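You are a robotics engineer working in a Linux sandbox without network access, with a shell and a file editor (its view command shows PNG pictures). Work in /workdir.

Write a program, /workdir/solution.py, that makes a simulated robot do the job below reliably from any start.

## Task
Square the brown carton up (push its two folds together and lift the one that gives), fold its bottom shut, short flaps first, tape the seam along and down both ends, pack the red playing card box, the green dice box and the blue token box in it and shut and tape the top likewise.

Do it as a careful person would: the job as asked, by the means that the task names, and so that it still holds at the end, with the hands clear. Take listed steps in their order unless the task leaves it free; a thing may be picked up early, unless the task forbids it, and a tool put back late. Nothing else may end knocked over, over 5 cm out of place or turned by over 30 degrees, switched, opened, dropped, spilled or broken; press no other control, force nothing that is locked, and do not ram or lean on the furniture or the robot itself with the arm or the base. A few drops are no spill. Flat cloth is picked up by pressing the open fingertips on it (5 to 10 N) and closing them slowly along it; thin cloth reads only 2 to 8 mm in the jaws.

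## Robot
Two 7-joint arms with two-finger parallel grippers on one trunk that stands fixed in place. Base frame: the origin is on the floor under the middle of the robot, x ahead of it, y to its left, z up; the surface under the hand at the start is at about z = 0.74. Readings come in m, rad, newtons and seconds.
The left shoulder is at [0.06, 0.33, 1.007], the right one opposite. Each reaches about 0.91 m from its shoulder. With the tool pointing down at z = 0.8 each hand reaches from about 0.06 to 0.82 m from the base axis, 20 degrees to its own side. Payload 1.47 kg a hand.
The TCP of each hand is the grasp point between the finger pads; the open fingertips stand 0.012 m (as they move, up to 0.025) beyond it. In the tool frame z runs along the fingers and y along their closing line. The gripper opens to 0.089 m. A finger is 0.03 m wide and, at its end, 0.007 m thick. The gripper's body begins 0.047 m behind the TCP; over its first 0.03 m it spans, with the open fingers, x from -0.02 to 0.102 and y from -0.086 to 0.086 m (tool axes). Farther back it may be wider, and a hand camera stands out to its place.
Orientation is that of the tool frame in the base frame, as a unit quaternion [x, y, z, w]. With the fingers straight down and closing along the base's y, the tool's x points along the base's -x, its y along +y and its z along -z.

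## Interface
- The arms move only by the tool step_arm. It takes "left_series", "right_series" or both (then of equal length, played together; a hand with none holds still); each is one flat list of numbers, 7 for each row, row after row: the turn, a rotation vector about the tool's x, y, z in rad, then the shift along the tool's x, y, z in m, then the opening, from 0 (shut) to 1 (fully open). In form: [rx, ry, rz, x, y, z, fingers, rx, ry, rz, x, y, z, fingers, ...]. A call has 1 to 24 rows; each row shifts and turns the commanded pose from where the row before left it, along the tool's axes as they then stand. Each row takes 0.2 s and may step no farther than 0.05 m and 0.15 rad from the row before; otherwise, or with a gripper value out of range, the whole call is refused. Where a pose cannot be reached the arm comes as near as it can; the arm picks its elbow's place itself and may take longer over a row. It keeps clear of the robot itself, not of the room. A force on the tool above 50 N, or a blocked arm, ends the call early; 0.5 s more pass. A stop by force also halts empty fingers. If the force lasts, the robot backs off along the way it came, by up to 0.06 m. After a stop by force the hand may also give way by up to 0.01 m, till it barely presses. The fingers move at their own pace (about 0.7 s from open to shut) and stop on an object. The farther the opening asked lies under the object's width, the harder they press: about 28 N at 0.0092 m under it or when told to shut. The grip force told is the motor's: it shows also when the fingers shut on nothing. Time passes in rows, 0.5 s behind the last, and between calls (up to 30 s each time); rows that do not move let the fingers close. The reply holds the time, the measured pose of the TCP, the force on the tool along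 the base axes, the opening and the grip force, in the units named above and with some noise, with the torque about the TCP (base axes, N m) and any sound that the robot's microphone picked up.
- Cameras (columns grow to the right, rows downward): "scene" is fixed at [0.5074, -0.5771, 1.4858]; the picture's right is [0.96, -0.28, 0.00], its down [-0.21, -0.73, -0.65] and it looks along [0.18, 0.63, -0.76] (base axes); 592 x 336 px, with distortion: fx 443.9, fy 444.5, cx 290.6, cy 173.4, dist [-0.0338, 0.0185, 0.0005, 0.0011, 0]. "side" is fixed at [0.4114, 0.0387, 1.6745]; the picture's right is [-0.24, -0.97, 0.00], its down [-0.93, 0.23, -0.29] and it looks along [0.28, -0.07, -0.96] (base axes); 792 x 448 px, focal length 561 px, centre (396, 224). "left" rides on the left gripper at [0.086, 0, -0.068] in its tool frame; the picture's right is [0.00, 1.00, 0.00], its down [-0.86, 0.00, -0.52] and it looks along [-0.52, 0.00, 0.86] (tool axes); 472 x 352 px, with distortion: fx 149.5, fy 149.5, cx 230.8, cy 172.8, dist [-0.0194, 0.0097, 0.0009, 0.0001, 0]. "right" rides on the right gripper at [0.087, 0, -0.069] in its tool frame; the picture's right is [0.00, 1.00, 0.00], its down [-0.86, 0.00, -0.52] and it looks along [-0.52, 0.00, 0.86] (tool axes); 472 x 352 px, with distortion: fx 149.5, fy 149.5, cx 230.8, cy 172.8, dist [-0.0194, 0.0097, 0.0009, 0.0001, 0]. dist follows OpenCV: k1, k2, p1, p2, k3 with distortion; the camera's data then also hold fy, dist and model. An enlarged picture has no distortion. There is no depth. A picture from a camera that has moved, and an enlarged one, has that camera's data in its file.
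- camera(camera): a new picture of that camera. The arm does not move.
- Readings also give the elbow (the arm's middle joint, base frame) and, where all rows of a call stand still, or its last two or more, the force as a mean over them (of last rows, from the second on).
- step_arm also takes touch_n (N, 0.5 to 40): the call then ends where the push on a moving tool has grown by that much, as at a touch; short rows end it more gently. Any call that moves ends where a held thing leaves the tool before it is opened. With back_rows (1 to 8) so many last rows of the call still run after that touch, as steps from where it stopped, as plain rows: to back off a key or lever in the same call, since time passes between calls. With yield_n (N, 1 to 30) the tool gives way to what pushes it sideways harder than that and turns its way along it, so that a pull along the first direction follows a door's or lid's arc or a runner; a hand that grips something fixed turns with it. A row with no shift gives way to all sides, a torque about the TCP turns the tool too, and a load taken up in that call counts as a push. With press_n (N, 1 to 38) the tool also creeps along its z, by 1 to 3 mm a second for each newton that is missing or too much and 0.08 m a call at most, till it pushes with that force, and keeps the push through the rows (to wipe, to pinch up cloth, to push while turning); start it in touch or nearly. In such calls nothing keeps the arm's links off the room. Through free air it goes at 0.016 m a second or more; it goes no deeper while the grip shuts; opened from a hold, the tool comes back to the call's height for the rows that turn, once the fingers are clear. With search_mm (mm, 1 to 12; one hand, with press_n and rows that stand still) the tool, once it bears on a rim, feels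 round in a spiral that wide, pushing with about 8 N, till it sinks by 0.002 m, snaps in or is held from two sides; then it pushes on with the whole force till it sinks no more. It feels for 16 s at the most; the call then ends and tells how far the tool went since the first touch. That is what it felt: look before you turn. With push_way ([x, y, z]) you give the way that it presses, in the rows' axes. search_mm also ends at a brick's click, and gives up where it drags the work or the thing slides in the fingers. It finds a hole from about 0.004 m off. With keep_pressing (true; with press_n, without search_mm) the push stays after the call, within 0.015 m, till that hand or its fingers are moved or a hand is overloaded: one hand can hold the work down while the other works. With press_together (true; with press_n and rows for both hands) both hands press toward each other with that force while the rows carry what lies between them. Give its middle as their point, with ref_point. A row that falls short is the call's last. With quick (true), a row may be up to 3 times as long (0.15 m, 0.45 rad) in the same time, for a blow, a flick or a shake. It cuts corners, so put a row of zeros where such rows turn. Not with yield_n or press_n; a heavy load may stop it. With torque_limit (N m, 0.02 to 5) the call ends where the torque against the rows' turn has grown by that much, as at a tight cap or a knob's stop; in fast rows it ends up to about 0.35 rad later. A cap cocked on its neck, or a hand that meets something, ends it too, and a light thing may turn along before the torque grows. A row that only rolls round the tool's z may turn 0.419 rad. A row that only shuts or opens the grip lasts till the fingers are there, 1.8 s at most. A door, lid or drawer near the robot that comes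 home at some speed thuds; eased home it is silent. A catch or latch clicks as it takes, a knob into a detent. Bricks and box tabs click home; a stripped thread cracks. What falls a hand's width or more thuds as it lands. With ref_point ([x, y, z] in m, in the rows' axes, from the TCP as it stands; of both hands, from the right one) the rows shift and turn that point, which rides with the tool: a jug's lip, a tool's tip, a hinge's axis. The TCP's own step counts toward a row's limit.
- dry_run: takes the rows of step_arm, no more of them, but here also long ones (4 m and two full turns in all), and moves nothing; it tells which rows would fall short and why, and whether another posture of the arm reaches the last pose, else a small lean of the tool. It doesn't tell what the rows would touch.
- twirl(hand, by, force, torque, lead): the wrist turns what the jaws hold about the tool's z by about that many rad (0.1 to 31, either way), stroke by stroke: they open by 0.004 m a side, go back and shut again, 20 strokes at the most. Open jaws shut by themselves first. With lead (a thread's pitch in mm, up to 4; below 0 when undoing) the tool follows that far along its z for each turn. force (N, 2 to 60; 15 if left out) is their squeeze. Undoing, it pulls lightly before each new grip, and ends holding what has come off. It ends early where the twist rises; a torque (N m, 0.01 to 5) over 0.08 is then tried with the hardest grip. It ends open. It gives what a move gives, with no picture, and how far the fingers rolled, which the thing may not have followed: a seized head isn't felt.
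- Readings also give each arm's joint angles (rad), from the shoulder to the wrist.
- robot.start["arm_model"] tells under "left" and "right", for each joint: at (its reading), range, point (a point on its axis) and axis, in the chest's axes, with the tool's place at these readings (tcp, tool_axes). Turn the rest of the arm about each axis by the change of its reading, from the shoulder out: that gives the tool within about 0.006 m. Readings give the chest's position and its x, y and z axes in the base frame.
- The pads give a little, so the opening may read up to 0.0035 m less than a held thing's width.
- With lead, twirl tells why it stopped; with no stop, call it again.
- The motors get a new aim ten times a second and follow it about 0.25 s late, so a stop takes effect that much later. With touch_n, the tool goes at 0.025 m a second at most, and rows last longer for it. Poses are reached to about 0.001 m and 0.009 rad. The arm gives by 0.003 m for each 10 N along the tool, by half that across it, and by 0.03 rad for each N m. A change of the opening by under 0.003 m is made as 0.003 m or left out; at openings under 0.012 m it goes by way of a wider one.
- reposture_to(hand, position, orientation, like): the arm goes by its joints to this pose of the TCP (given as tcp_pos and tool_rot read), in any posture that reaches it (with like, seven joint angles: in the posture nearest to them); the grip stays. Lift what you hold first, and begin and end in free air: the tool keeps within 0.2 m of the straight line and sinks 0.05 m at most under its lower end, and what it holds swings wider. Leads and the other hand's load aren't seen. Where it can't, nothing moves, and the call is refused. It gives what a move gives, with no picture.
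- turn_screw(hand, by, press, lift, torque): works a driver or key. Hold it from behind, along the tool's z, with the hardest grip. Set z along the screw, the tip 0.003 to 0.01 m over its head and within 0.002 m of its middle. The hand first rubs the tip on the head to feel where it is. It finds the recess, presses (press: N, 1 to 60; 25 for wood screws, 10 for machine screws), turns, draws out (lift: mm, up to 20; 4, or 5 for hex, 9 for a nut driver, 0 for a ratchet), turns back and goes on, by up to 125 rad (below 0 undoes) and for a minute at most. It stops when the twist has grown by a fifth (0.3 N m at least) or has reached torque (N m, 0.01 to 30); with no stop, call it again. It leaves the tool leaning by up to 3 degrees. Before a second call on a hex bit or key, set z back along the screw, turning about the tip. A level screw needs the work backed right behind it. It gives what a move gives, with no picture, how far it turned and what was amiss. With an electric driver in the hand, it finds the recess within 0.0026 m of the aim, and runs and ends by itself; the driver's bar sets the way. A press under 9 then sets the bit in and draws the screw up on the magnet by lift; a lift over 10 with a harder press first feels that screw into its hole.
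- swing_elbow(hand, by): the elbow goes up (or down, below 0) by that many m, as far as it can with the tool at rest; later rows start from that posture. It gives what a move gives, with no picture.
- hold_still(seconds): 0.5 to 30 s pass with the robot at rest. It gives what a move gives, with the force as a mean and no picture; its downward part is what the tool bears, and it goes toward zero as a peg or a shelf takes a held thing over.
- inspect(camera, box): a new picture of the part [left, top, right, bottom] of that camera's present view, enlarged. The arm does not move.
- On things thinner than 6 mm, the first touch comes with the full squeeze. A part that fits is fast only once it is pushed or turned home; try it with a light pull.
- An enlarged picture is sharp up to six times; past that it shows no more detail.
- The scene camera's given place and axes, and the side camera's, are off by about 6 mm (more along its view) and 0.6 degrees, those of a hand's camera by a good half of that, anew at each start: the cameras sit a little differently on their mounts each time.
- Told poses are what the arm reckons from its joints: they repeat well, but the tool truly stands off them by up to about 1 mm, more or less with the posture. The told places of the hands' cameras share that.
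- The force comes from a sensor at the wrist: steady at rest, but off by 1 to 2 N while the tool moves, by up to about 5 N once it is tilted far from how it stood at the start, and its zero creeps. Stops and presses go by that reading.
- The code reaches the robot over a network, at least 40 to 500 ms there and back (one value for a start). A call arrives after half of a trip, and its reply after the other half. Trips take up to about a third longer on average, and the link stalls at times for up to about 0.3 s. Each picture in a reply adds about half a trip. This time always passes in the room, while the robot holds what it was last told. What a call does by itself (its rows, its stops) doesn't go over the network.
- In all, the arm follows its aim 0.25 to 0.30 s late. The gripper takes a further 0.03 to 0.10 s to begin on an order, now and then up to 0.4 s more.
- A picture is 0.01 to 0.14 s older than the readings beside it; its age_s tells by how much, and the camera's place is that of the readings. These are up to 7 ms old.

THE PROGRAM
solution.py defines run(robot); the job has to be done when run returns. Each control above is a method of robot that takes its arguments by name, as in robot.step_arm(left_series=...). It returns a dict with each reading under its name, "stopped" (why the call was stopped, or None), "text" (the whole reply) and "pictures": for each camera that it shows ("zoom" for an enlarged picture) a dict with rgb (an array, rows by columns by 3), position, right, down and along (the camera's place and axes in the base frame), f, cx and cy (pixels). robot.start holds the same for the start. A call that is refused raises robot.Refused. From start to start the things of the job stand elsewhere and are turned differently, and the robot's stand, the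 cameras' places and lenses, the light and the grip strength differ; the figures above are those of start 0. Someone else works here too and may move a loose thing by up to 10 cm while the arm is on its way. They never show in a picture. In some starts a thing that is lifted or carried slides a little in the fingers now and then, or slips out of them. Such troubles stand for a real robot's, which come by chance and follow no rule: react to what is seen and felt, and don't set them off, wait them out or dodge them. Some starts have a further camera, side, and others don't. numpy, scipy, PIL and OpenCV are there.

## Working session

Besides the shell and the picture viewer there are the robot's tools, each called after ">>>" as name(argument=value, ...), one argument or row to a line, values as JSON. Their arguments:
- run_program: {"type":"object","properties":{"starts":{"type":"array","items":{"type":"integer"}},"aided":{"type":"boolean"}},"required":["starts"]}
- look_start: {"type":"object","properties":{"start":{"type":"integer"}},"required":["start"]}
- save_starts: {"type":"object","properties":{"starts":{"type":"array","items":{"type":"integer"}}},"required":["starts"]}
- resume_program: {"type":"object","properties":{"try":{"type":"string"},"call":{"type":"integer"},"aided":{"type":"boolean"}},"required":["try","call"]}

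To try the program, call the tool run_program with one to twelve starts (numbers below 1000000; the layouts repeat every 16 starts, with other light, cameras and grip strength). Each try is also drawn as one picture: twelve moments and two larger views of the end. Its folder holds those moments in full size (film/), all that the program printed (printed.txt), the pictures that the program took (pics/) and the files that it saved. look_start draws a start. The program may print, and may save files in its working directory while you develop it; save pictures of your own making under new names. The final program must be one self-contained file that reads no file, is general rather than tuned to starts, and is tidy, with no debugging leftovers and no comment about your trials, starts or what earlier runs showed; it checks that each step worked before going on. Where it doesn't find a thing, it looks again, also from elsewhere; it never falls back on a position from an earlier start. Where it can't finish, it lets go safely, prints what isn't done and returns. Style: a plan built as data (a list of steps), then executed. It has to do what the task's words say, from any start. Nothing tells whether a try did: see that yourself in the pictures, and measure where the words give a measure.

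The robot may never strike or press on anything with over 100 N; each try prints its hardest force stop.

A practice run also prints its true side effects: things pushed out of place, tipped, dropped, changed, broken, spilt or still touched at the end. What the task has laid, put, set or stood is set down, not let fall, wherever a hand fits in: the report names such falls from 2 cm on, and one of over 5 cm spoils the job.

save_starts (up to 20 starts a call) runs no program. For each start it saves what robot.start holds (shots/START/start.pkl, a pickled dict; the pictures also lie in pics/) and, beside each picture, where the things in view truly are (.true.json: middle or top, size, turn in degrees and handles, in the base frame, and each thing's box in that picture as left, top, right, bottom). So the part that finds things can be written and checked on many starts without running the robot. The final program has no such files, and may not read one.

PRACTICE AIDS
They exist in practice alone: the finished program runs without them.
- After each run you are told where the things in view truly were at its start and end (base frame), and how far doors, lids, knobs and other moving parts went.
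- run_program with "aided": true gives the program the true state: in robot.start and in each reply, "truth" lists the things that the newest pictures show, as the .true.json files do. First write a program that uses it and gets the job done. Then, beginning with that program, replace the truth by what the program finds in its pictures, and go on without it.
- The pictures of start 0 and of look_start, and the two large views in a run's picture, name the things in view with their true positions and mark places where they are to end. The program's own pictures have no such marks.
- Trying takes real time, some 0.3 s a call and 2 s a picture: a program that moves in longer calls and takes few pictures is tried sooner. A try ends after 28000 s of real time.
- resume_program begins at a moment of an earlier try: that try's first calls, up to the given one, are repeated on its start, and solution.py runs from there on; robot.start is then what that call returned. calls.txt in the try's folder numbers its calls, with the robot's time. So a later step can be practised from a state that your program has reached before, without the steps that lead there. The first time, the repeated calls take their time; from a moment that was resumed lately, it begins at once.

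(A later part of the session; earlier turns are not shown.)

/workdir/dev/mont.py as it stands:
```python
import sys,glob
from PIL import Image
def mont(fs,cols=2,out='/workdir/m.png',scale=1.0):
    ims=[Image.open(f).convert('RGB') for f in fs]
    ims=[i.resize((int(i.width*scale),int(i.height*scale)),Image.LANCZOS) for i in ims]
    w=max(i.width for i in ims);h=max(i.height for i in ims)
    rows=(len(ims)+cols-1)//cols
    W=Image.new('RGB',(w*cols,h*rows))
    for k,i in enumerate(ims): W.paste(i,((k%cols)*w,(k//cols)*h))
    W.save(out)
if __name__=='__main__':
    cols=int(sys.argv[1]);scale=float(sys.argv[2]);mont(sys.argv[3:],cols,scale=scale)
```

View /workdir/m.png

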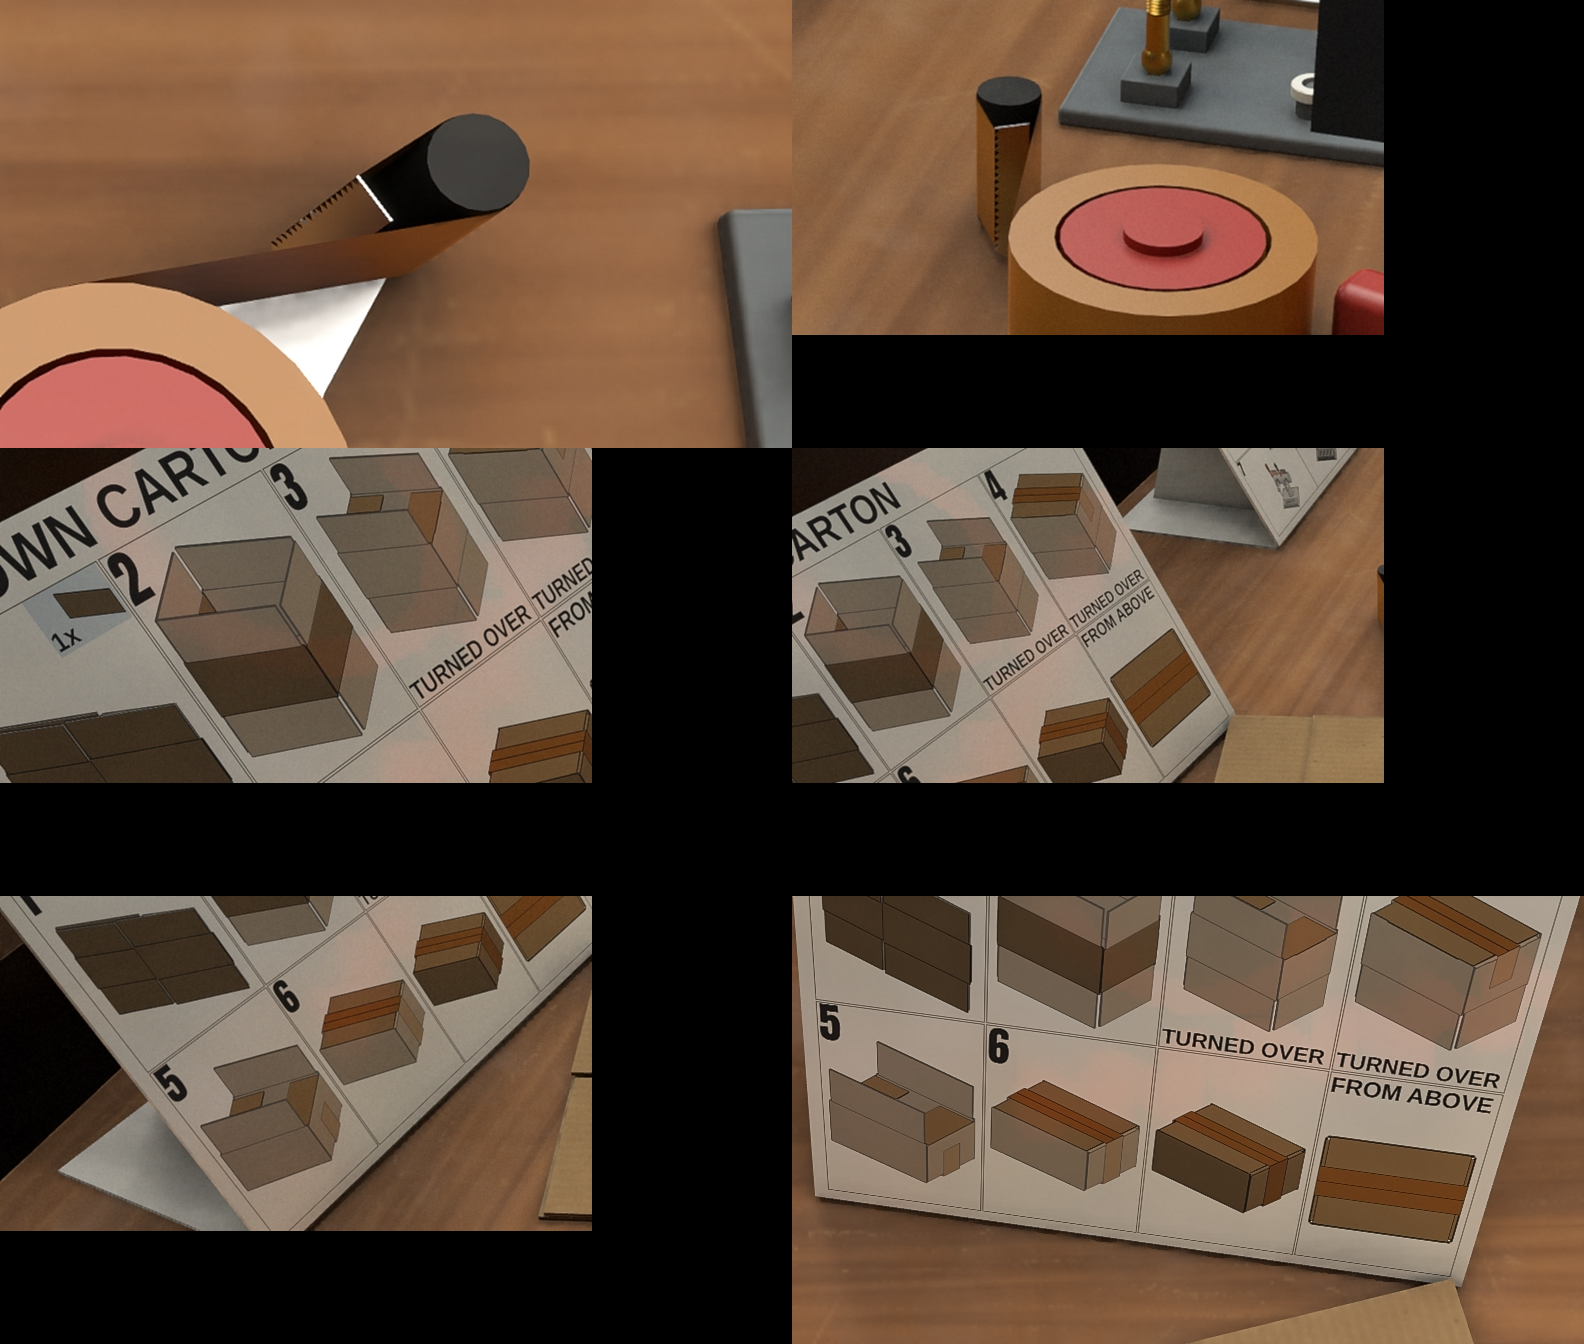

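```bash
cd /workdir
cat > dev/lib.py <<'E'
import numpy as np, time
from scipy.spatial.transform import Rotation as Rot, Slerp
np.set_printoptions(precision=4, suppress=True, linewidth=160)
Z=np.array([0,0,1.]); X=np.array([1.,0,0]); Y=np.array([0,1.,0])
TABLE=0.74
def unit(v):
    v=np.asarray(v,float); return v/np.linalg.norm(v)
def rot(axis,deg): return Rot.from_rotvec(unit(axis)*np.radians(deg)).as_matrix()
def frame(z,y):
    z=unit(z); y=np.asarray(y,float); y=unit(y-z*(y@z)); return np.column_stack([np.cross(y,z),y,z])
def framex(z,x):
    z=unit(z); x=np.asarray(x,float); x=unit(x-z*(x@z)); return np.column_stack([x,np.cross(z,x),z])
def hdir(deg): return np.array([np.cos(np.radians(deg)),np.sin(np.radians(deg)),0])
def rv(R): return Rot.from_matrix(R).as_rotvec()
def ex(v): return Rot.from_rotvec(v).as_matrix()
class Bot:
    def __init__(s,robot):
        s.r=robot; s.last=robot.start; s.cmd={}; s.grip={}; s.n=0; s.truth={}
        for h in ('left','right'):
            s.cmd[h]=s.pose(h); s.grip[h]=min(1.0,s.last[h+'_gripper_width']/0.0888)
            if s.last[h+'_grasp_force']>5: s.grip[h]=0.0
        s.note(robot.start)
    def note(s,r):
        if 'left_tcp_pos' in r or 'right_tcp_pos' in r: s.last={**s.last,**r}
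        for t in r.get('truth') or []: s.truth[t['name'].replace('brown carton ','')]=t
        return r
    def pose(s,h): return np.array(s.last[h+'_tcp_pos'],float), Rot.from_quat(s.last[h+'_tool_rot']).as_matrix()
    def force(s,h): return np.array(s.last[h+'_wrist_force'])
    def width(s,h): return s.last[h+'_gripper_width']
    def q(s,h): return np.array(s.last[h+'_joint angles'])
    def sync(s,h): s.cmd[h]=s.pose(h)
    def play(s,paths,**kw):
        """paths: hand -> list of (p,R,g) one per row"""
        n=max(len(v) for v in paths.values())
        paths={h:list(v)+[v[-1]]*(n-len(v)) for h,v in paths.items()}
        r=None
        for a in range(0,n,24):
            args={}
            for h,v in paths.items():
                p,R=s.cmd[h]; rows=[]
                for (p2,R2,g) in v[a:a+24]:
                    rows+=list(rv(R.T@R2))+list(R.T@(p2-p))+[g]; p,R=p2,R2
                args[h+'_series']=[float(x) for x in rows]; s.cmd[h]=(p,R); s.grip[h]=g
            r=s.note(s.r.step_arm(**args,**kw)); s.n+=1
            if r['stopped'] or 'press_n' in kw or 'yield_n' in kw:
                for h in paths: s.sync(h)
                if r['stopped']: break
        return r
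    def go(s,step=0.04,turn=0.13,hold=0,kw={},**ways):
        """ways: hand -> list of (p,R[,g]) waypoints (equal counts) or one"""
        ways={h:(w if isinstance(w,list) else [w]) for h,w in ways.items()}
        cur={h:(*s.cmd[h],s.grip[h]) for h in ways}; paths={h:[] for h in ways}
        for k in range(max(len(w) for w in ways.values())):
            n=1; tg={}
            for h,w in ways.items():
                t=w[min(k,len(w)-1)]; p,R,g=cur[h]
                tg[h]=(p if t[0] is None else np.array(t[0],float), R if t[1] is None else t[1], g if len(t)<3 else t[2])
                n=max(n,int(np.ceil(np.linalg.norm(tg[h][0]-p)/step-1e-6)),int(np.ceil(np.linalg.norm(rv(R.T@tg[h][1]))/turn-1e-6)))
            for h in ways:
                p,R,g=cur[h]; d=rv(R.T@tg[h][1])
                paths[h]+=[(p+(tg[h][0]-p)*i/n,R@ex(d*i/n),tg[h][2]) for i in range(1,n+1)]; cur[h]=tg[h]
        for h in ways: paths[h]+=[paths[h][-1]]*hold
        return s.play(paths,**kw)
    def rel(s,h,d,g=None,**k):
        return s.go(**{h:(s.cmd[h][0]+np.array(d,float),None,s.grip[h] if g is None else g)},**k)
    def jaw(s,**g): return s.play({h:[(*s.cmd[h],v)] for h,v in g.items()})
    def st(s,tag='',hands=('left','right')):
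        out=f"[{s.n}] {tag} t={s.last['t']:.0f} stop={s.last.get('stopped')}"
        for h in hands:
            p,R=s.pose(h); e=p-s.cmd[h][0]
            out+=f"\n   {h[0]} p={p} err={np.round(e*1e3,1)} {np.degrees(np.linalg.norm(rv(R.T@s.cmd[h][1]))):.1f}deg F={np.round(s.force(h),1)} w={s.width(h):.4f}"
        print(out)
    def cam(s,c):
        s.n+=1; return s.note(s.r.camera(camera=c))['pictures'][c]
    def zoom(s,c,pt,half,pic=None):
        pic=pic or s.r.start['pictures'][c]
        d=np.array(pt)-pic['position']; z=d@pic['along']; u=pic['cx']+pic['f']*(d@pic['right'])/z; v=pic['cy']+pic['f']*(d@pic['down'])/z
        k=pic['f']*half/z; H,W=pic['rgb'].shape[:2]
        box=[max(0,u-k),max(0,v-k),min(W,u+k),min(H,v+k)]
        s.n+=1; return s.note(s.r.inspect(camera=c,box=[int(b) for b in box]))['pictures']['zoom']
    def angles(s):
        print('   ',{k:t['now'] for k,t in s.truth.items() if 'now' in t}, {k:(t['centre'],t['yaw'],t['tilt']) for k,t in s.truth.items() if k in('brown carton','red tape gun')})
E
cat > solution.py <<'E'
import sys,time; sys.path.insert(0,'/workdir/dev')
from lib import *
def run(robot):
    b=Bot(robot)
    t=time.time()
    r=b.rel('right',[0,0,0.02]); print(time.time()-t, r.keys(), list(r['pictures']), r['text'], len(r.get('truth') or []))
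    D=framex(-Z,-X)
    b.go(right=([0.5,-0.25,0.85],D,0)); b.st()
    r=b.go(right=([0.5,-0.25,0.80],D,0)); b.st()
    r=b.go(right=([0.5,-0.25,0.73],D,0),step=0.004,kw=dict(touch_n=3)); b.st(); print(r['text'])
    b.rel('right',[0,0,0.0],hold=2); b.st()
    b.rel('right',[0,0,-0.002],hold=2); b.st()
    b.rel('right',[0,0,-0.002],hold=2); b.st()
    b.rel('right',[0,0,0.0],hold=2); b.st()
    b.rel('right',[0,0,0.024],hold=2); b.st()
    b.zoom('scene',[0.5,-0.25,0.85],0.14)
    b.jaw(right=1)
    r=b.go(right=([0.5,-0.25,0.73],D,1),step=0.004,kw=dict(touch_n=3)); b.st()
    b.rel('right',[0,0,0.0],hold=2); b.st()
    b.zoom('scene',[0.5,-0.25,0.85],0.14)
    b.rel('right',[0,0,0.03],hold=2); b.st()
    b.go(right=([0.5,-0.25,0.85],framex(-Z,Y),1)); b.st()
    b.zoom('scene',[0.5,-0.25,0.90],0.14)
    b.jaw(right=0)
    b.zoom('scene',[0.5,-0.25,0.90],0.14)
    b.zoom('scene',[0.5,-0.25,0.86],0.05)
    print(robot.dry_run(left_series=[0,0,0,0,-0.6,0,1])['text'])
    print(time.time()-t)
E
```

```text
(no output)
```

>>> run_program(
  starts=[15],
  aided=true,
)

```text
start 15: the program ran to its end; ended at 26 s after 21 calls; force stops 0; side effects: none; picture: runs/004_start15/film.png
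truly, at the start (base frame, m): brown carton middle [0.652, -0.109, 0.742], turned -75.0 degrees; red playing card box middle [0.536, 0.126, 0.75], turned 7.0 degrees; brown carton inside top [0.614, -0.12, 0.813], turned -75.0 degrees; green dice box middle [0.484, 0.013, 0.758], turned -42.0 degrees; blue token box middle [0.668, 0.133, 0.756], turned 62.0 degrees; brown carton left bottom flap middle [0.57, -0.101, 0.748], turned to 0.0 degrees (shut 90.0, open 0.0); brown carton front bottom flap middle [0.574, -0.131, 0.742], turned to 0.1 degrees (shut 90.0, open 0.0); brown carton back bottom flap middle [0.611, -0.266, 0.751], turned to 0.0 degrees (shut 90.0, open 0.0); brown carton left wall middle [0.644, -0.08, 0.748], turned to 2.0 degrees (shut 90.0, open 0.0); brown carton back wall middle [0.69, -0.244, 0.751], turned to 178.0 degrees (shut 90.0, open 0.0)
truly, at the end (base frame, m): brown carton middle [0.652, -0.109, 0.742], turned -75.0 degrees; red playing card box middle [0.536, 0.126, 0.75], turned 7.0 degrees; brown carton inside top [0.614, -0.12, 0.813], turned -75.0 degrees; green dice box middle [0.484, 0.013, 0.758], turned -42.0 degrees; blue token box middle [0.668, 0.133, 0.756], turned 62.0 degrees; brown carton back bottom flap middle [0.611, -0.266, 0.751], turned to 0.0 degrees (shut 90.0, open 0.0); brown carton front bottom flap middle [0.574, -0.131, 0.742], turned to 0.1 degrees (shut 90.0, open 0.0); brown carton left bottom flap middle [0.57, -0.101, 0.748], turned to 0.0 degrees (shut 90.0, open 0.0); brown carton back wall middle [0.69, -0.244, 0.751], turned to 178.0 degrees (shut 90.0, open 0.0); brown carton left wall middle [0.644, -0.08, 0.748], turned to 2.0 degrees (shut 90.0, open 0.0); red tape gun middle [0.633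, -0.436, 0.769], turned -16.0 degrees; brown carton back top flap middle [0.768, -0.222, 0.751], turned to -0.1 degrees (shut 90.0, open 0.0); brown carton front top flap middle [0.731, -0.087, 0.742], turned to 0.0 degrees (shut 90.0, open 0.0); brown carton left top flap middle [0.719, -0.06, 0.748], turned to 0.0 degrees (shut 90.0, open 0.0); valve spool middle [0.581, -0.638, 0.764], turned -88.0 degrees; white washer middle [0.663, -0.635, 0.758], turned 92.0 degrees
truly, parts that move: brown carton left bottom flap turns from 90 (shut) to 0 (open) degrees: 0 at the start, 0 to 0 on the way, 0 at the end; brown carton front bottom flap turns from 90 (shut) to 0 (open) degrees: 0.1 at the start, 0.1 to 0.1 on the way, 0.1 at the end; brown carton back bottom flap turns from 90 (shut) to 0 (open) degrees: 0 at the start, 0 to 0 on the way, 0 at the end; brown carton left wall turns from 90 (shut) to 0 (open) degrees: 2 at the start, 2 to 2 on the way, 2 at the end; brown carton back wall turns from 90 (shut) to 0 (open) degrees: 178 at the start, 178 to 178 on the way, 178 at the end; brown carton back top flap turns from 90 (shut) to 0 (open) degrees: -0.1 at the start, -0.1 to -0.1 on the way, -0.1 at the end; brown carton front top flap turns from 90 (shut) to 0 (open) degrees: 0 at the start, 0 to 0 on the way, 0 at the end; brown carton left top flap turns from 90 (shut) to 0 (open) degrees: 0 at the start, 0 to 0 on the way, 0 at the end
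width: 0.0
right_grasp_force: 22.3
right_joint angles: [2.18, -0.705, -2.0, 2.26, -0.956, 0.806, -2.297]
right_elbow: [0.217, -0.4721, 1.216]
right joints allow a turn about the tool's z of: [5.934, -0.873]
chest position: [-0.0, -0.0001, 1.007]
chest axes: [[1.0, 0.0, 0.0], [0.0, 1.0, 0.0], [0.0, 0.0, 1.0]]
stopped in row 11 (right hand): the force on the tool changed by as much as was asked; the commanded pose now lies on the row's line, as far along as the tool got
[5]  t=8 stop=None
   l p=[0.4439 0.1313 1.0638] err=[0.  0.1 0. ] 0.0deg F=[-0.1  0.   0. ] w=0.0888
   r p=[ 0.5002 -0.2496  0.7645] err=[0. 0. 0.] 0.0deg F=[-0.3  0.   0.2] w=0.0000
[6]  t=10 stop=None
   l p=[0.4438 0.1313 1.0639] err=[-0.1  0.1  0.1] 0.0deg F=[-0.2  0.2  0.1] w=0.0888
   r p=[ 0.5002 -0.2496  0.7644] err=[0.  0.  1.9] 0.1deg F=[-2.1 -0.9  5. ] w=0.0000
[7]  t=11 stop=None
   l p=[0.4436 0.1313 1.0639] err=[-0.3  0.1  0.1] 0.1deg F=[-0.2  0.1  0.1] w=0.0888
   r p=[ 0.5002 -0.2495  0.7644] err=[0.  0.1 3.9] 0.2deg F=[-4.1 -2.  10.3] w=0.0000
[8]  t=12 stop=None
   l p=[0.4436 0.1313 1.0639] err=[-0.3  0.1  0.1] 0.1deg F=[-0.3  0.2  0. ] w=0.0888
   r p=[ 0.5002 -0.2495  0.7644] err=[0.  0.1 3.9] 0.2deg F=[-4.  -1.9 10.4] w=0.0000
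[9]  t=13 stop=None
   l p=[0.4439 0.1312 1.0638] err=[0. 0. 0.] 0.0deg F=[-0.2 -0.1  0.1] w=0.0888
   r p=[ 0.4993 -0.2495  0.7839] err=[-0.9  0.1 -0.6] 0.1deg F=[-0.1 -0.1 -0.2] w=0.0000
[12]  t=18 stop=stopped in row 10 (right hand): the force on the tool changed by as much as was asked; the commanded pose now lies on the row's line, as far along as the tool got
   l p=[0.4439 0.1312 1.0638] err=[0. 0. 0.] 0.0deg F=[-0.1 -0.1  0.1] w=0.0888
   r p=[ 0.5002 -0.2497  0.7523] err=[0. 0. 0.] 0.0deg F=[-0.4 -0.4  1.2] w=0.0888
[13]  t=19 stop=None
   l p=[0.4439 0.1312 1.0638] err=[0. 0. 0.] 0.0deg F=[-0.2  0.   0. ] w=0.0888
   r p=[ 0.5002 -0.2497  0.7523] err=[0. 0. 0.] 0.1deg F=[0.  0.1 0.7] w=0.0888
[15]  t=21 stop=None
   l p=[0.4439 0.1312 1.0638] err=[0. 0. 0.] 0.0deg F=[-0.4 -0.1  0. ] w=0.0888
   r p=[ 0.4998 -0.2495  0.7822] err=[-0.4  0.2 -0.1] 0.0deg F=[-0.1 -0.2  0.1] w=0.0888
[16]  t=24 stop=None
   l p=[0.4439 0.1312 1.0638] err=[0. 0. 0.] 0.0deg F=[-0.1  0.1  0.2] w=0.0888
   r p=[ 0.4999 -0.25    0.8499] err=[-0.1  0.  -0.1] 0.2deg F=[-0.3 -0.3 -0.1] w=0.0888
left hand would fall short: row 1 (row 1: the arm would meet the other arm; short by 0.326 m and 0.0 rad; no clear posture reaches the last pose from here)
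27.86272096633911
```

```bash
cd /workdir; head -c 2500 runs/004_start15/printed.txt; python3 dev/mont.py 3 1 runs/004_start15/pics/*zoom.png
```

```text
0.7202017307281494 dict_keys(['stopped', 'text', 't', 'left_tcp_pos', 'left_tool_rot', 'left_wrist_force', 'left_torque', 'left_gripper_width', 'left_grasp_force', 'left_joint angles', 'left_elbow', 'right_tcp_pos', 'right_tool_rot', 'right_wrist_force', 'right_torque', 'right_gripper_width', 'right_grasp_force', 'right_joint angles', 'right_elbow', "right joints allow a turn about the tool's z of", 'chest position', 'chest axes', 'truth', 'pictures']) [] t: 0.9
left_tcp_pos: [0.4439, 0.1312, 1.0638]
left_tool_rot: [0.0, 1.0, -0.001, 0.0]
left_wrist_force: [0.2, 0.1, -0.1]
left_torque: [0.0, 0.03, 0.0]
left_gripper_width: 0.0888
left_grasp_force: 0.1
left_joint angles: [0.831, -0.171, -0.323, 1.937, -0.054, 1.367, -2.618]
left_elbow: [0.072, 0.3421, 1.304]
right_tcp_pos: [0.4265, -0.179, 1.1003]
right_tool_rot: [0.001, 1.0, -0.001, 0.002]
right_wrist_force: [0.1, 0.1, 0.0]
right_torque: [-0.02, 0.01, 0.0]
right_gripper_width: 0.0888
right_grasp_force: 0.0
right_joint angles: [1.665, -0.572, -0.929, 1.918, -0.452, 1.59, -2.33]
right_elbow: [0.114, -0.458, 1.2701]
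right joints allow a turn about the tool's z of: [5.76, -1.396]
chest position: [-0.0, -0.0001, 1.007]
chest axes: [[1.0, 0.0, 0.0], [0.0, 1.0, 0.0], [0.0, 0.0, 1.0]] 10
[2]  t=3 stop=None
   l p=[0.4438 0.1313 1.0638] err=[-0.1  0.1  0. ] 0.1deg F=[0.  0.3 0. ] w=0.0888
   r p=[ 0.5    -0.249   0.8503] err=[0.  1.  0.3] 0.3deg F=[0.  0.1 0.1] w=0.0000
[3]  t=4 stop=None
   l p=[0.4438 0.1314 1.0638] err=[-0.1  0.2  0. ] 0.1deg F=[0.  0.3 0. ] w=0.0888
   r p=[ 0.4996 -0.249   0.7998] err=[-0.4  1.  -0.2] 0.2deg F=[-0.3  0.5  0. ] w=0.0000
[4]  t=7 stop=stopped in row 11 (right hand): the force on the tool changed by as much as was asked; the commanded pose now lies on the row's line, as far along as the tool got
   l p=[0.4439 0.1313 1.0638] err=[0.  0.1 0. ] 0.0deg F=[-0.2  0.1  0.1] w=0.0888
   r p=[ 0.5002 -0.2496  0.7645] err=[0. 0. 0.] 0.0deg F=[-0.2 -0.3  1. ] w=0.0000
t: 6.9
left_tcp_pos: [0.4439, 0.1313, 1.0638]
left_tool_rot: [0.0, 1.0, -0.001, 0.0]
left_wrist_force: [-0.2, 0.1, 0.1]
left_torque: [-0.02, -0.02, 0.0]
left_gripper_width: 0.0888
left_grasp_force: 0.1
left_joint angles: [0.831, -0.171, -0.321, 1.937, -0.054, 1.367, -2.618]
left_elbow: [0.072, 0.3421, 1.304]
right_tcp_pos: [0.5002, -0.2496, 0.7645]
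right_tool_rot: [0.0, 1.0, -0.001, 0.0]
right_wrist_force: [-0.2, -0.3, 1.0]
right_torque: [0.0, -0.03, -0.01]
right_gripper_width: 0.0
right_grasp_force: 22.3
right_joint angles: [
```

View /workdir/m.png

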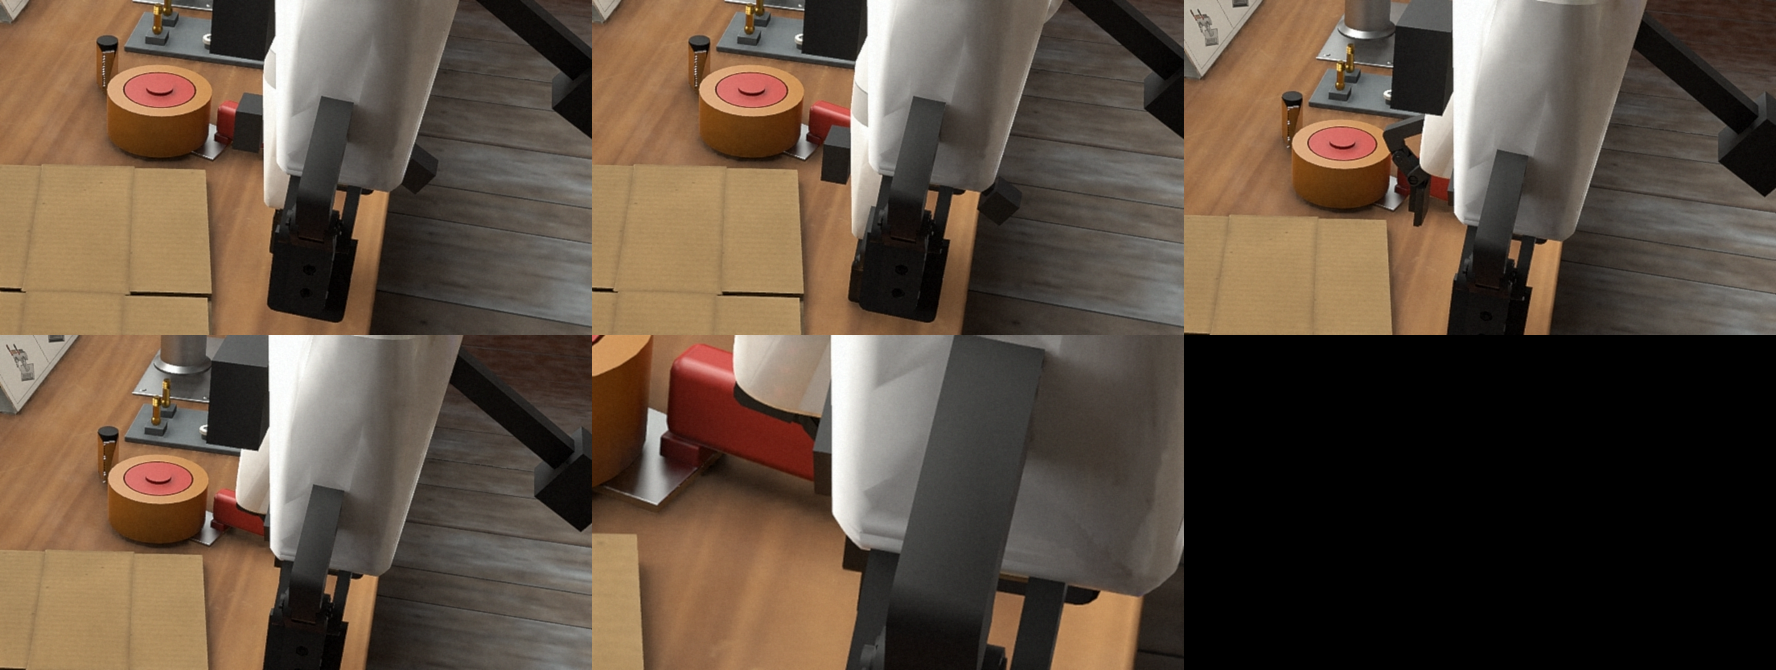

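```bash
cd /workdir
cat > solution.py <<'E'
import sys,time; sys.path.insert(0,'/workdir/dev')
from lib import *
import cv2
def grid(b,pic,h,ax,name):
    p,R=b.pose(h); im=np.ascontiguousarray(pic['rgb'][...,::-1])
    def pr(q):
        d=p+R@np.array(q)-pic['position']; z=d@pic['along']; return (int(round(pic['cx']+pic['f']*(d@pic['right'])/z)),int(round(pic['cy']+pic['f']*(d@pic['down'])/z)))
    ov=im.copy(); e=np.eye(3)[ax]
    for a in np.arange(-0.1,0.121,0.02): cv2.line(ov,pr(e*a-0.3*Z),pr(e*a+0.04*Z),(0,0,255) if abs(a)<1e-6 else (0,255,0),1)
    for a in np.arange(-0.3,0.041,0.02): cv2.line(ov,pr(-e*0.1+a*Z),pr(e*0.12+a*Z),(0,0,255) if abs(a*10-round(a*10))<1e-6 else (0,255,0),1)
    cv2.imwrite(name,cv2.addWeighted(im,0.65,ov,0.35,0))
def run(robot):
    b=Bot(robot)
    b.go(left=([0.35,0.4,1.1],None))
    c=robot.start['pictures']['side']['position']
    P=np.array([c[0],c[1]+0.1,0.98])
    b.go(right=(P,framex(Y,Z),1)); b.st()
    grid(b,b.zoom('side',P-0.09*Y,0.11),'right',1,'g1.png')
    b.jaw(right=0)
    grid(b,b.zoom('side',P-0.09*Y,0.11),'right',1,'g2.png')
    b.go(right=(P,framex(Y,X),0)); b.st()
    grid(b,b.zoom('side',P-0.09*Y+0.02*X,0.11),'right',0,'g3.png')
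    b.go(right=(P,framex(Y,Z),0.5)); b.st()
    grid(b,b.zoom('side',P-0.09*Y,0.11),'right',1,'g4.png')
E
```

```text
(no output)
```

>>> run_program(
  starts=[15],
)

```text
start 15: the program ran to its end; ended at 16 s after 9 calls; force stops 0; side effects: none; picture: runs/005_start15/film.png
truly, at the start (base frame, m): brown carton middle [0.652, -0.109, 0.742], turned -75.0 degrees; red playing card box middle [0.536, 0.126, 0.75], turned 7.0 degrees; brown carton inside top [0.614, -0.12, 0.813], turned -75.0 degrees; green dice box middle [0.484, 0.013, 0.758], turned -42.0 degrees; blue token box middle [0.668, 0.133, 0.756], turned 62.0 degrees; brown carton left bottom flap middle [0.57, -0.101, 0.748], turned to 0.0 degrees (shut 90.0, open 0.0); brown carton front bottom flap middle [0.574, -0.131, 0.742], turned to 0.1 degrees (shut 90.0, open 0.0); brown carton back bottom flap middle [0.611, -0.266, 0.751], turned to 0.0 degrees (shut 90.0, open 0.0); brown carton left wall middle [0.644, -0.08, 0.748], turned to 2.0 degrees (shut 90.0, open 0.0); brown carton back wall middle [0.69, -0.244, 0.751], turned to 178.0 degrees (shut 90.0, open 0.0)
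truly, at the end (base frame, m): brown carton middle [0.652, -0.109, 0.742], turned -75.0 degrees; red playing card box middle [0.536, 0.126, 0.75], turned 7.0 degrees; brown carton inside top [0.614, -0.12, 0.813], turned -75.0 degrees; green dice box middle [0.484, 0.013, 0.758], turned -42.0 degrees; blue token box middle [0.668, 0.133, 0.756], turned 62.0 degrees; brown carton left bottom flap middle [0.57, -0.101, 0.748], turned to 0.0 degrees (shut 90.0, open 0.0); brown carton front bottom flap middle [0.574, -0.131, 0.742], turned to 0.1 degrees (shut 90.0, open 0.0); brown carton left wall middle [0.644, -0.08, 0.748], turned to 2.0 degrees (shut 90.0, open 0.0); brown carton left top flap middle [0.719, -0.06, 0.748], turned to 0.0 degrees (shut 90.0, open 0.0); brown carton front top flap middle [0.731, -0.087, 0.742], turned to 0.0 degrees (shut 90.0, open 0.0); brown carton back bottom flap middle [0.611, -0.266, 0.751], turned to 0.0 degrees (shut 90.0, open 0.0); brown carton back wall middle [0.69, -0.244, 0.751], turned to 178.0 degrees (shut 90.0, open 0.0)
truly, parts that move: brown carton left bottom flap turns from 90 (shut) to 0 (open) degrees: 0 at the start, 0 to 0 on the way, 0 at the end; brown carton front bottom flap turns from 90 (shut) to 0 (open) degrees: 0.1 at the start, 0.1 to 0.1 on the way, 0.1 at the end; brown carton back bottom flap turns from 90 (shut) to 0 (open) degrees: 0 at the start, 0 to 0 on the way, 0 at the end; brown carton left wall turns from 90 (shut) to 0 (open) degrees: 2 at the start, 2 to 2 on the way, 2 at the end; brown carton back wall turns from 90 (shut) to 0 (open) degrees: 178 at the start, 178 to 178 on the way, 178 at the end; brown carton left top flap turns from 90 (shut) to 0 (open) degrees: 0 at the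 start, 0 to 0 on the way, 0 at the end; brown carton front top flap turns from 90 (shut) to 0 (open) degrees: 0 at the start, 0 to 0 on the way, 0 at the end
[2]  t=6 stop=None
   l p=[0.3501 0.4002 1.1002] err=[0.1 0.2 0.2] 0.1deg F=[0.1 0.  0. ] w=0.0888
   r p=[0.4387 0.0079 0.9802] err=[-0.1  0.8  0.2] 0.0deg F=[-0.3  0.1 -0.1] w=0.0888
[6]  t=12 stop=None
   l p=[0.3501 0.4002 1.1002] err=[0.1 0.2 0.2] 0.0deg F=[0.  0.1 0.1] w=0.0888
   r p=[0.4387 0.007  0.98  ] err=[-0.1 -0.1  0. ] 0.3deg F=[-0.3 -0.1  0.1] w=0.0000
[8]  t=15 stop=None
   l p=[0.3501 0.4002 1.1002] err=[0.1 0.2 0.2] 0.1deg F=[-0.2  0.   0.1] w=0.0888
   r p=[0.4386 0.0073 0.9807] err=[-0.2  0.2  0.7] 0.2deg F=[-0.1 -0.3 -0.1] w=0.0449
```

```bash
cd /workdir; python3 dev/mont.py 2 1.2 runs/005_start15/g?.png
```

```text
(no output)
```

View /workdir/m.png

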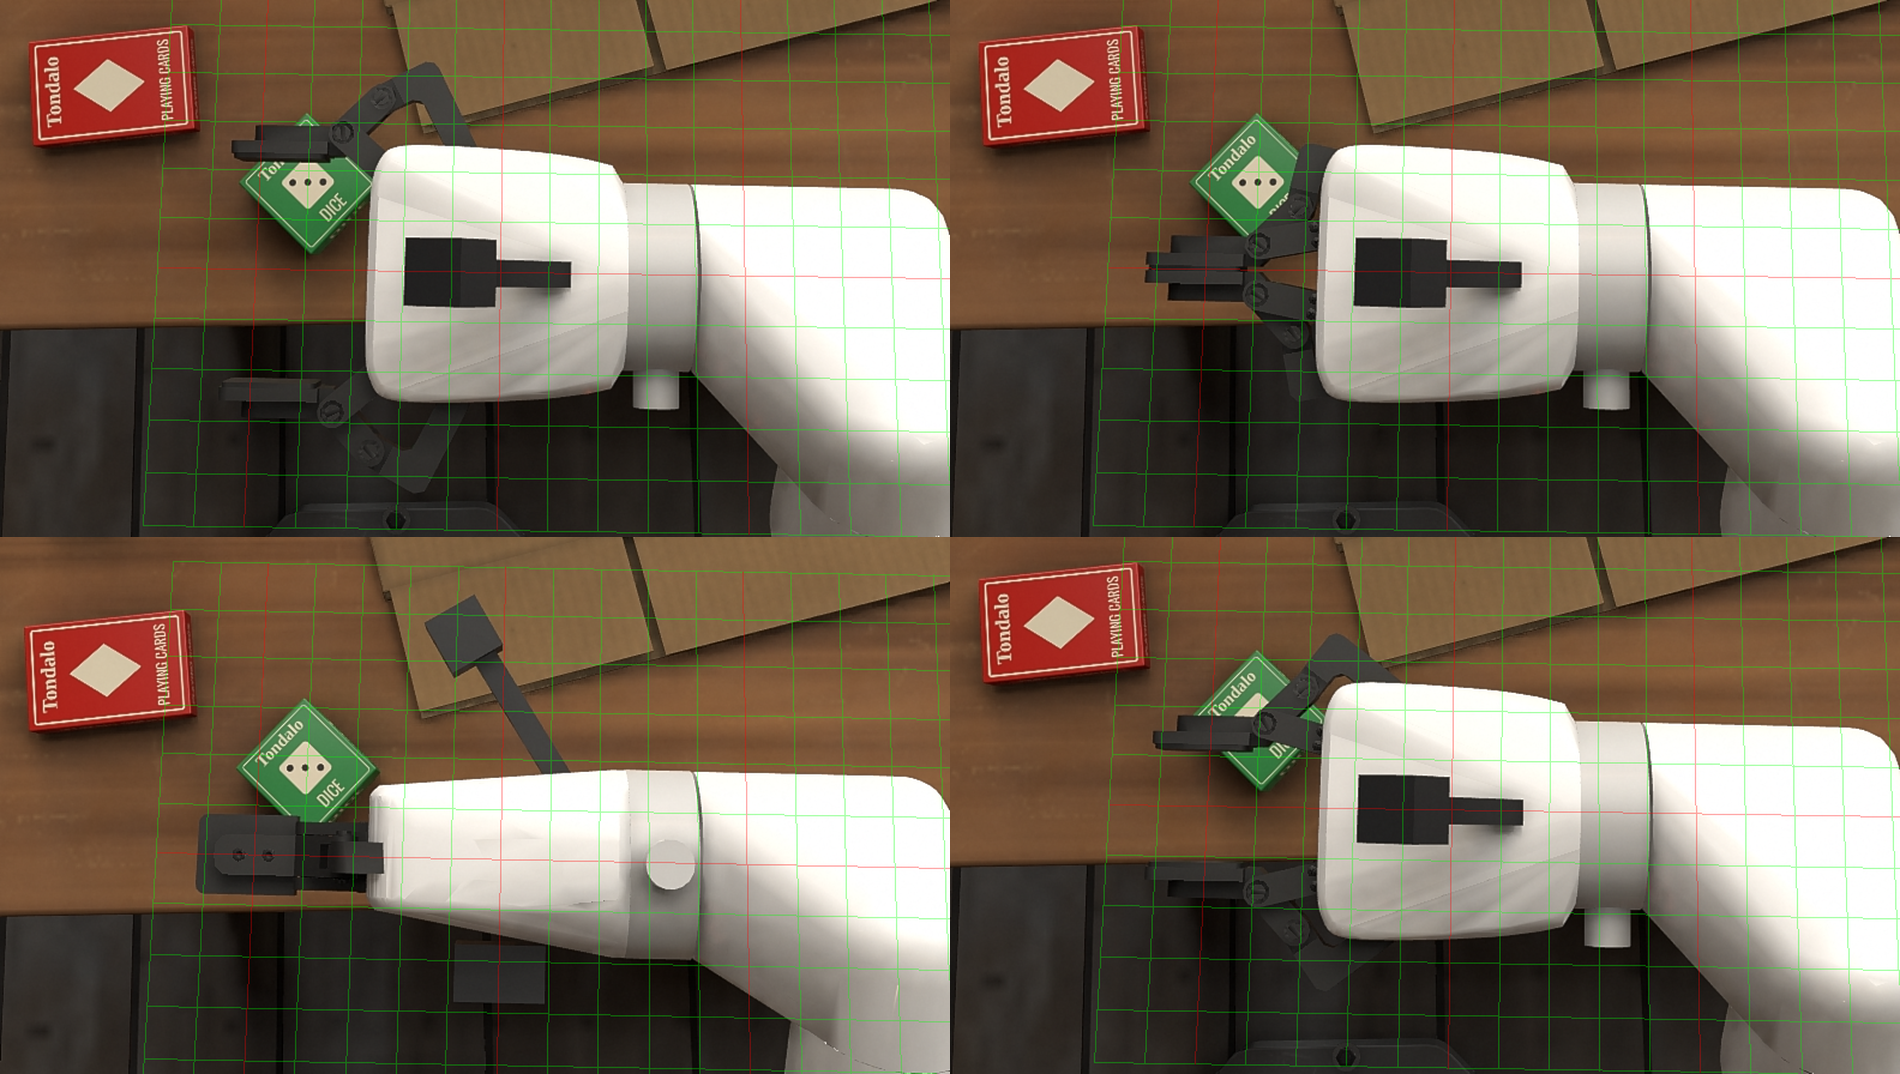

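```bash
cd /workdir
cat > dev/vis.py <<'E'
import numpy as np, cv2, pickle, json
def project(pic,P):
    d=np.asarray(P,float)-pic['position']; z=d@np.array(pic['along']); z=np.where(z<1e-3,1e-3,z)
    x=d@np.array(pic['right'])/z; y=d@np.array(pic['down'])/z
    if pic.get('dist') is not None:
        k1,k2,p1,p2,k3=pic['dist']; r=x*x+y*y; s=1+k1*r+k2*r*r+k3*r**3
        x,y=x*s+2*p1*x*y+p2*(r+2*x*x), y*s+p1*(r+2*y*y)+2*p2*x*y
    return np.stack([pic['cx']+pic['f']*x, pic['cy']+pic.get('fy',pic['f'])*y],-1)
def ortho(pic,z,x0,x1,y0,y1,res):
    xs=np.arange(x1,x0,-res); ys=np.arange(y1,y0,-res)
    P=np.stack(np.broadcast_arrays(xs[:,None],ys[None,:],z),-1)
    uv=project(pic,P).astype(np.float32)
    return cv2.remap(pic['rgb'],uv[...,0],uv[...,1],cv2.INTER_LINEAR)
def truth(s):
    T={}
    for c in ('scene','side','left','right'):
        try:
            for t in json.load(open(f'/workdir/shots/{s}/pics/000_{c}.true.json'))['things']: T[t['name']]=t
        except FileNotFoundError: pass
    return T
E
python3 - <<'E'
import sys; sys.path.insert(0,'dev')
from vis import *
tiles=[]
for s in range(16):
    st=pickle.load(open(f'shots/{s}/start.pkl','rb'))
    res=0.0025
    a=ortho(st['pictures']['side'],0.74,0.2,1.0,-0.85,0.35,res).astype(float)
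    out=a.copy()
    for c in ('scene','right','left'):
        b=ortho(st['pictures'][c],0.74,0.2,1.0,-0.85,0.35,res).astype(float)
        bad=((out.min(-1)>120)&(out.max(-1)-out.min(-1)<30))|(out.sum(-1)==0)
        bad=cv2.morphologyEx(bad.astype(np.uint8),cv2.MORPH_OPEN,np.ones((9,9)))>0
        ok=b.sum(-1)>0
        out[bad&ok]=b[bad&ok]
    im=(255*(out/255)**0.7).astype(np.uint8); ov=im.copy()
    for x in np.arange(0.2,1.01,0.1): cv2.line(ov,(0,int((1-x)/res)),(999,int((1-x)/res)),(255,255,0) if abs(x-0.5)<1e-3 else (0,255,255),1)
    for y in np.arange(-0.8,0.31,0.1): cv2.line(ov,(int((0.35-y)/res),0),(int((0.35-y)/res),999),(255,255,0) if abs(y)<1e-3 else (0,255,255),1)
    im=cv2.addWeighted(im,0.75,ov,0.25,0); cv2.putText(im,str(s),(5,25),0,0.9,(255,255,0),2)
    tiles.append(im)
cv2.imwrite('m.png',np.vstack([np.hstack(tiles[i:i+4]) for i in range(0,16,4)])[...,::-1])
E
```

```text
(no output)
```

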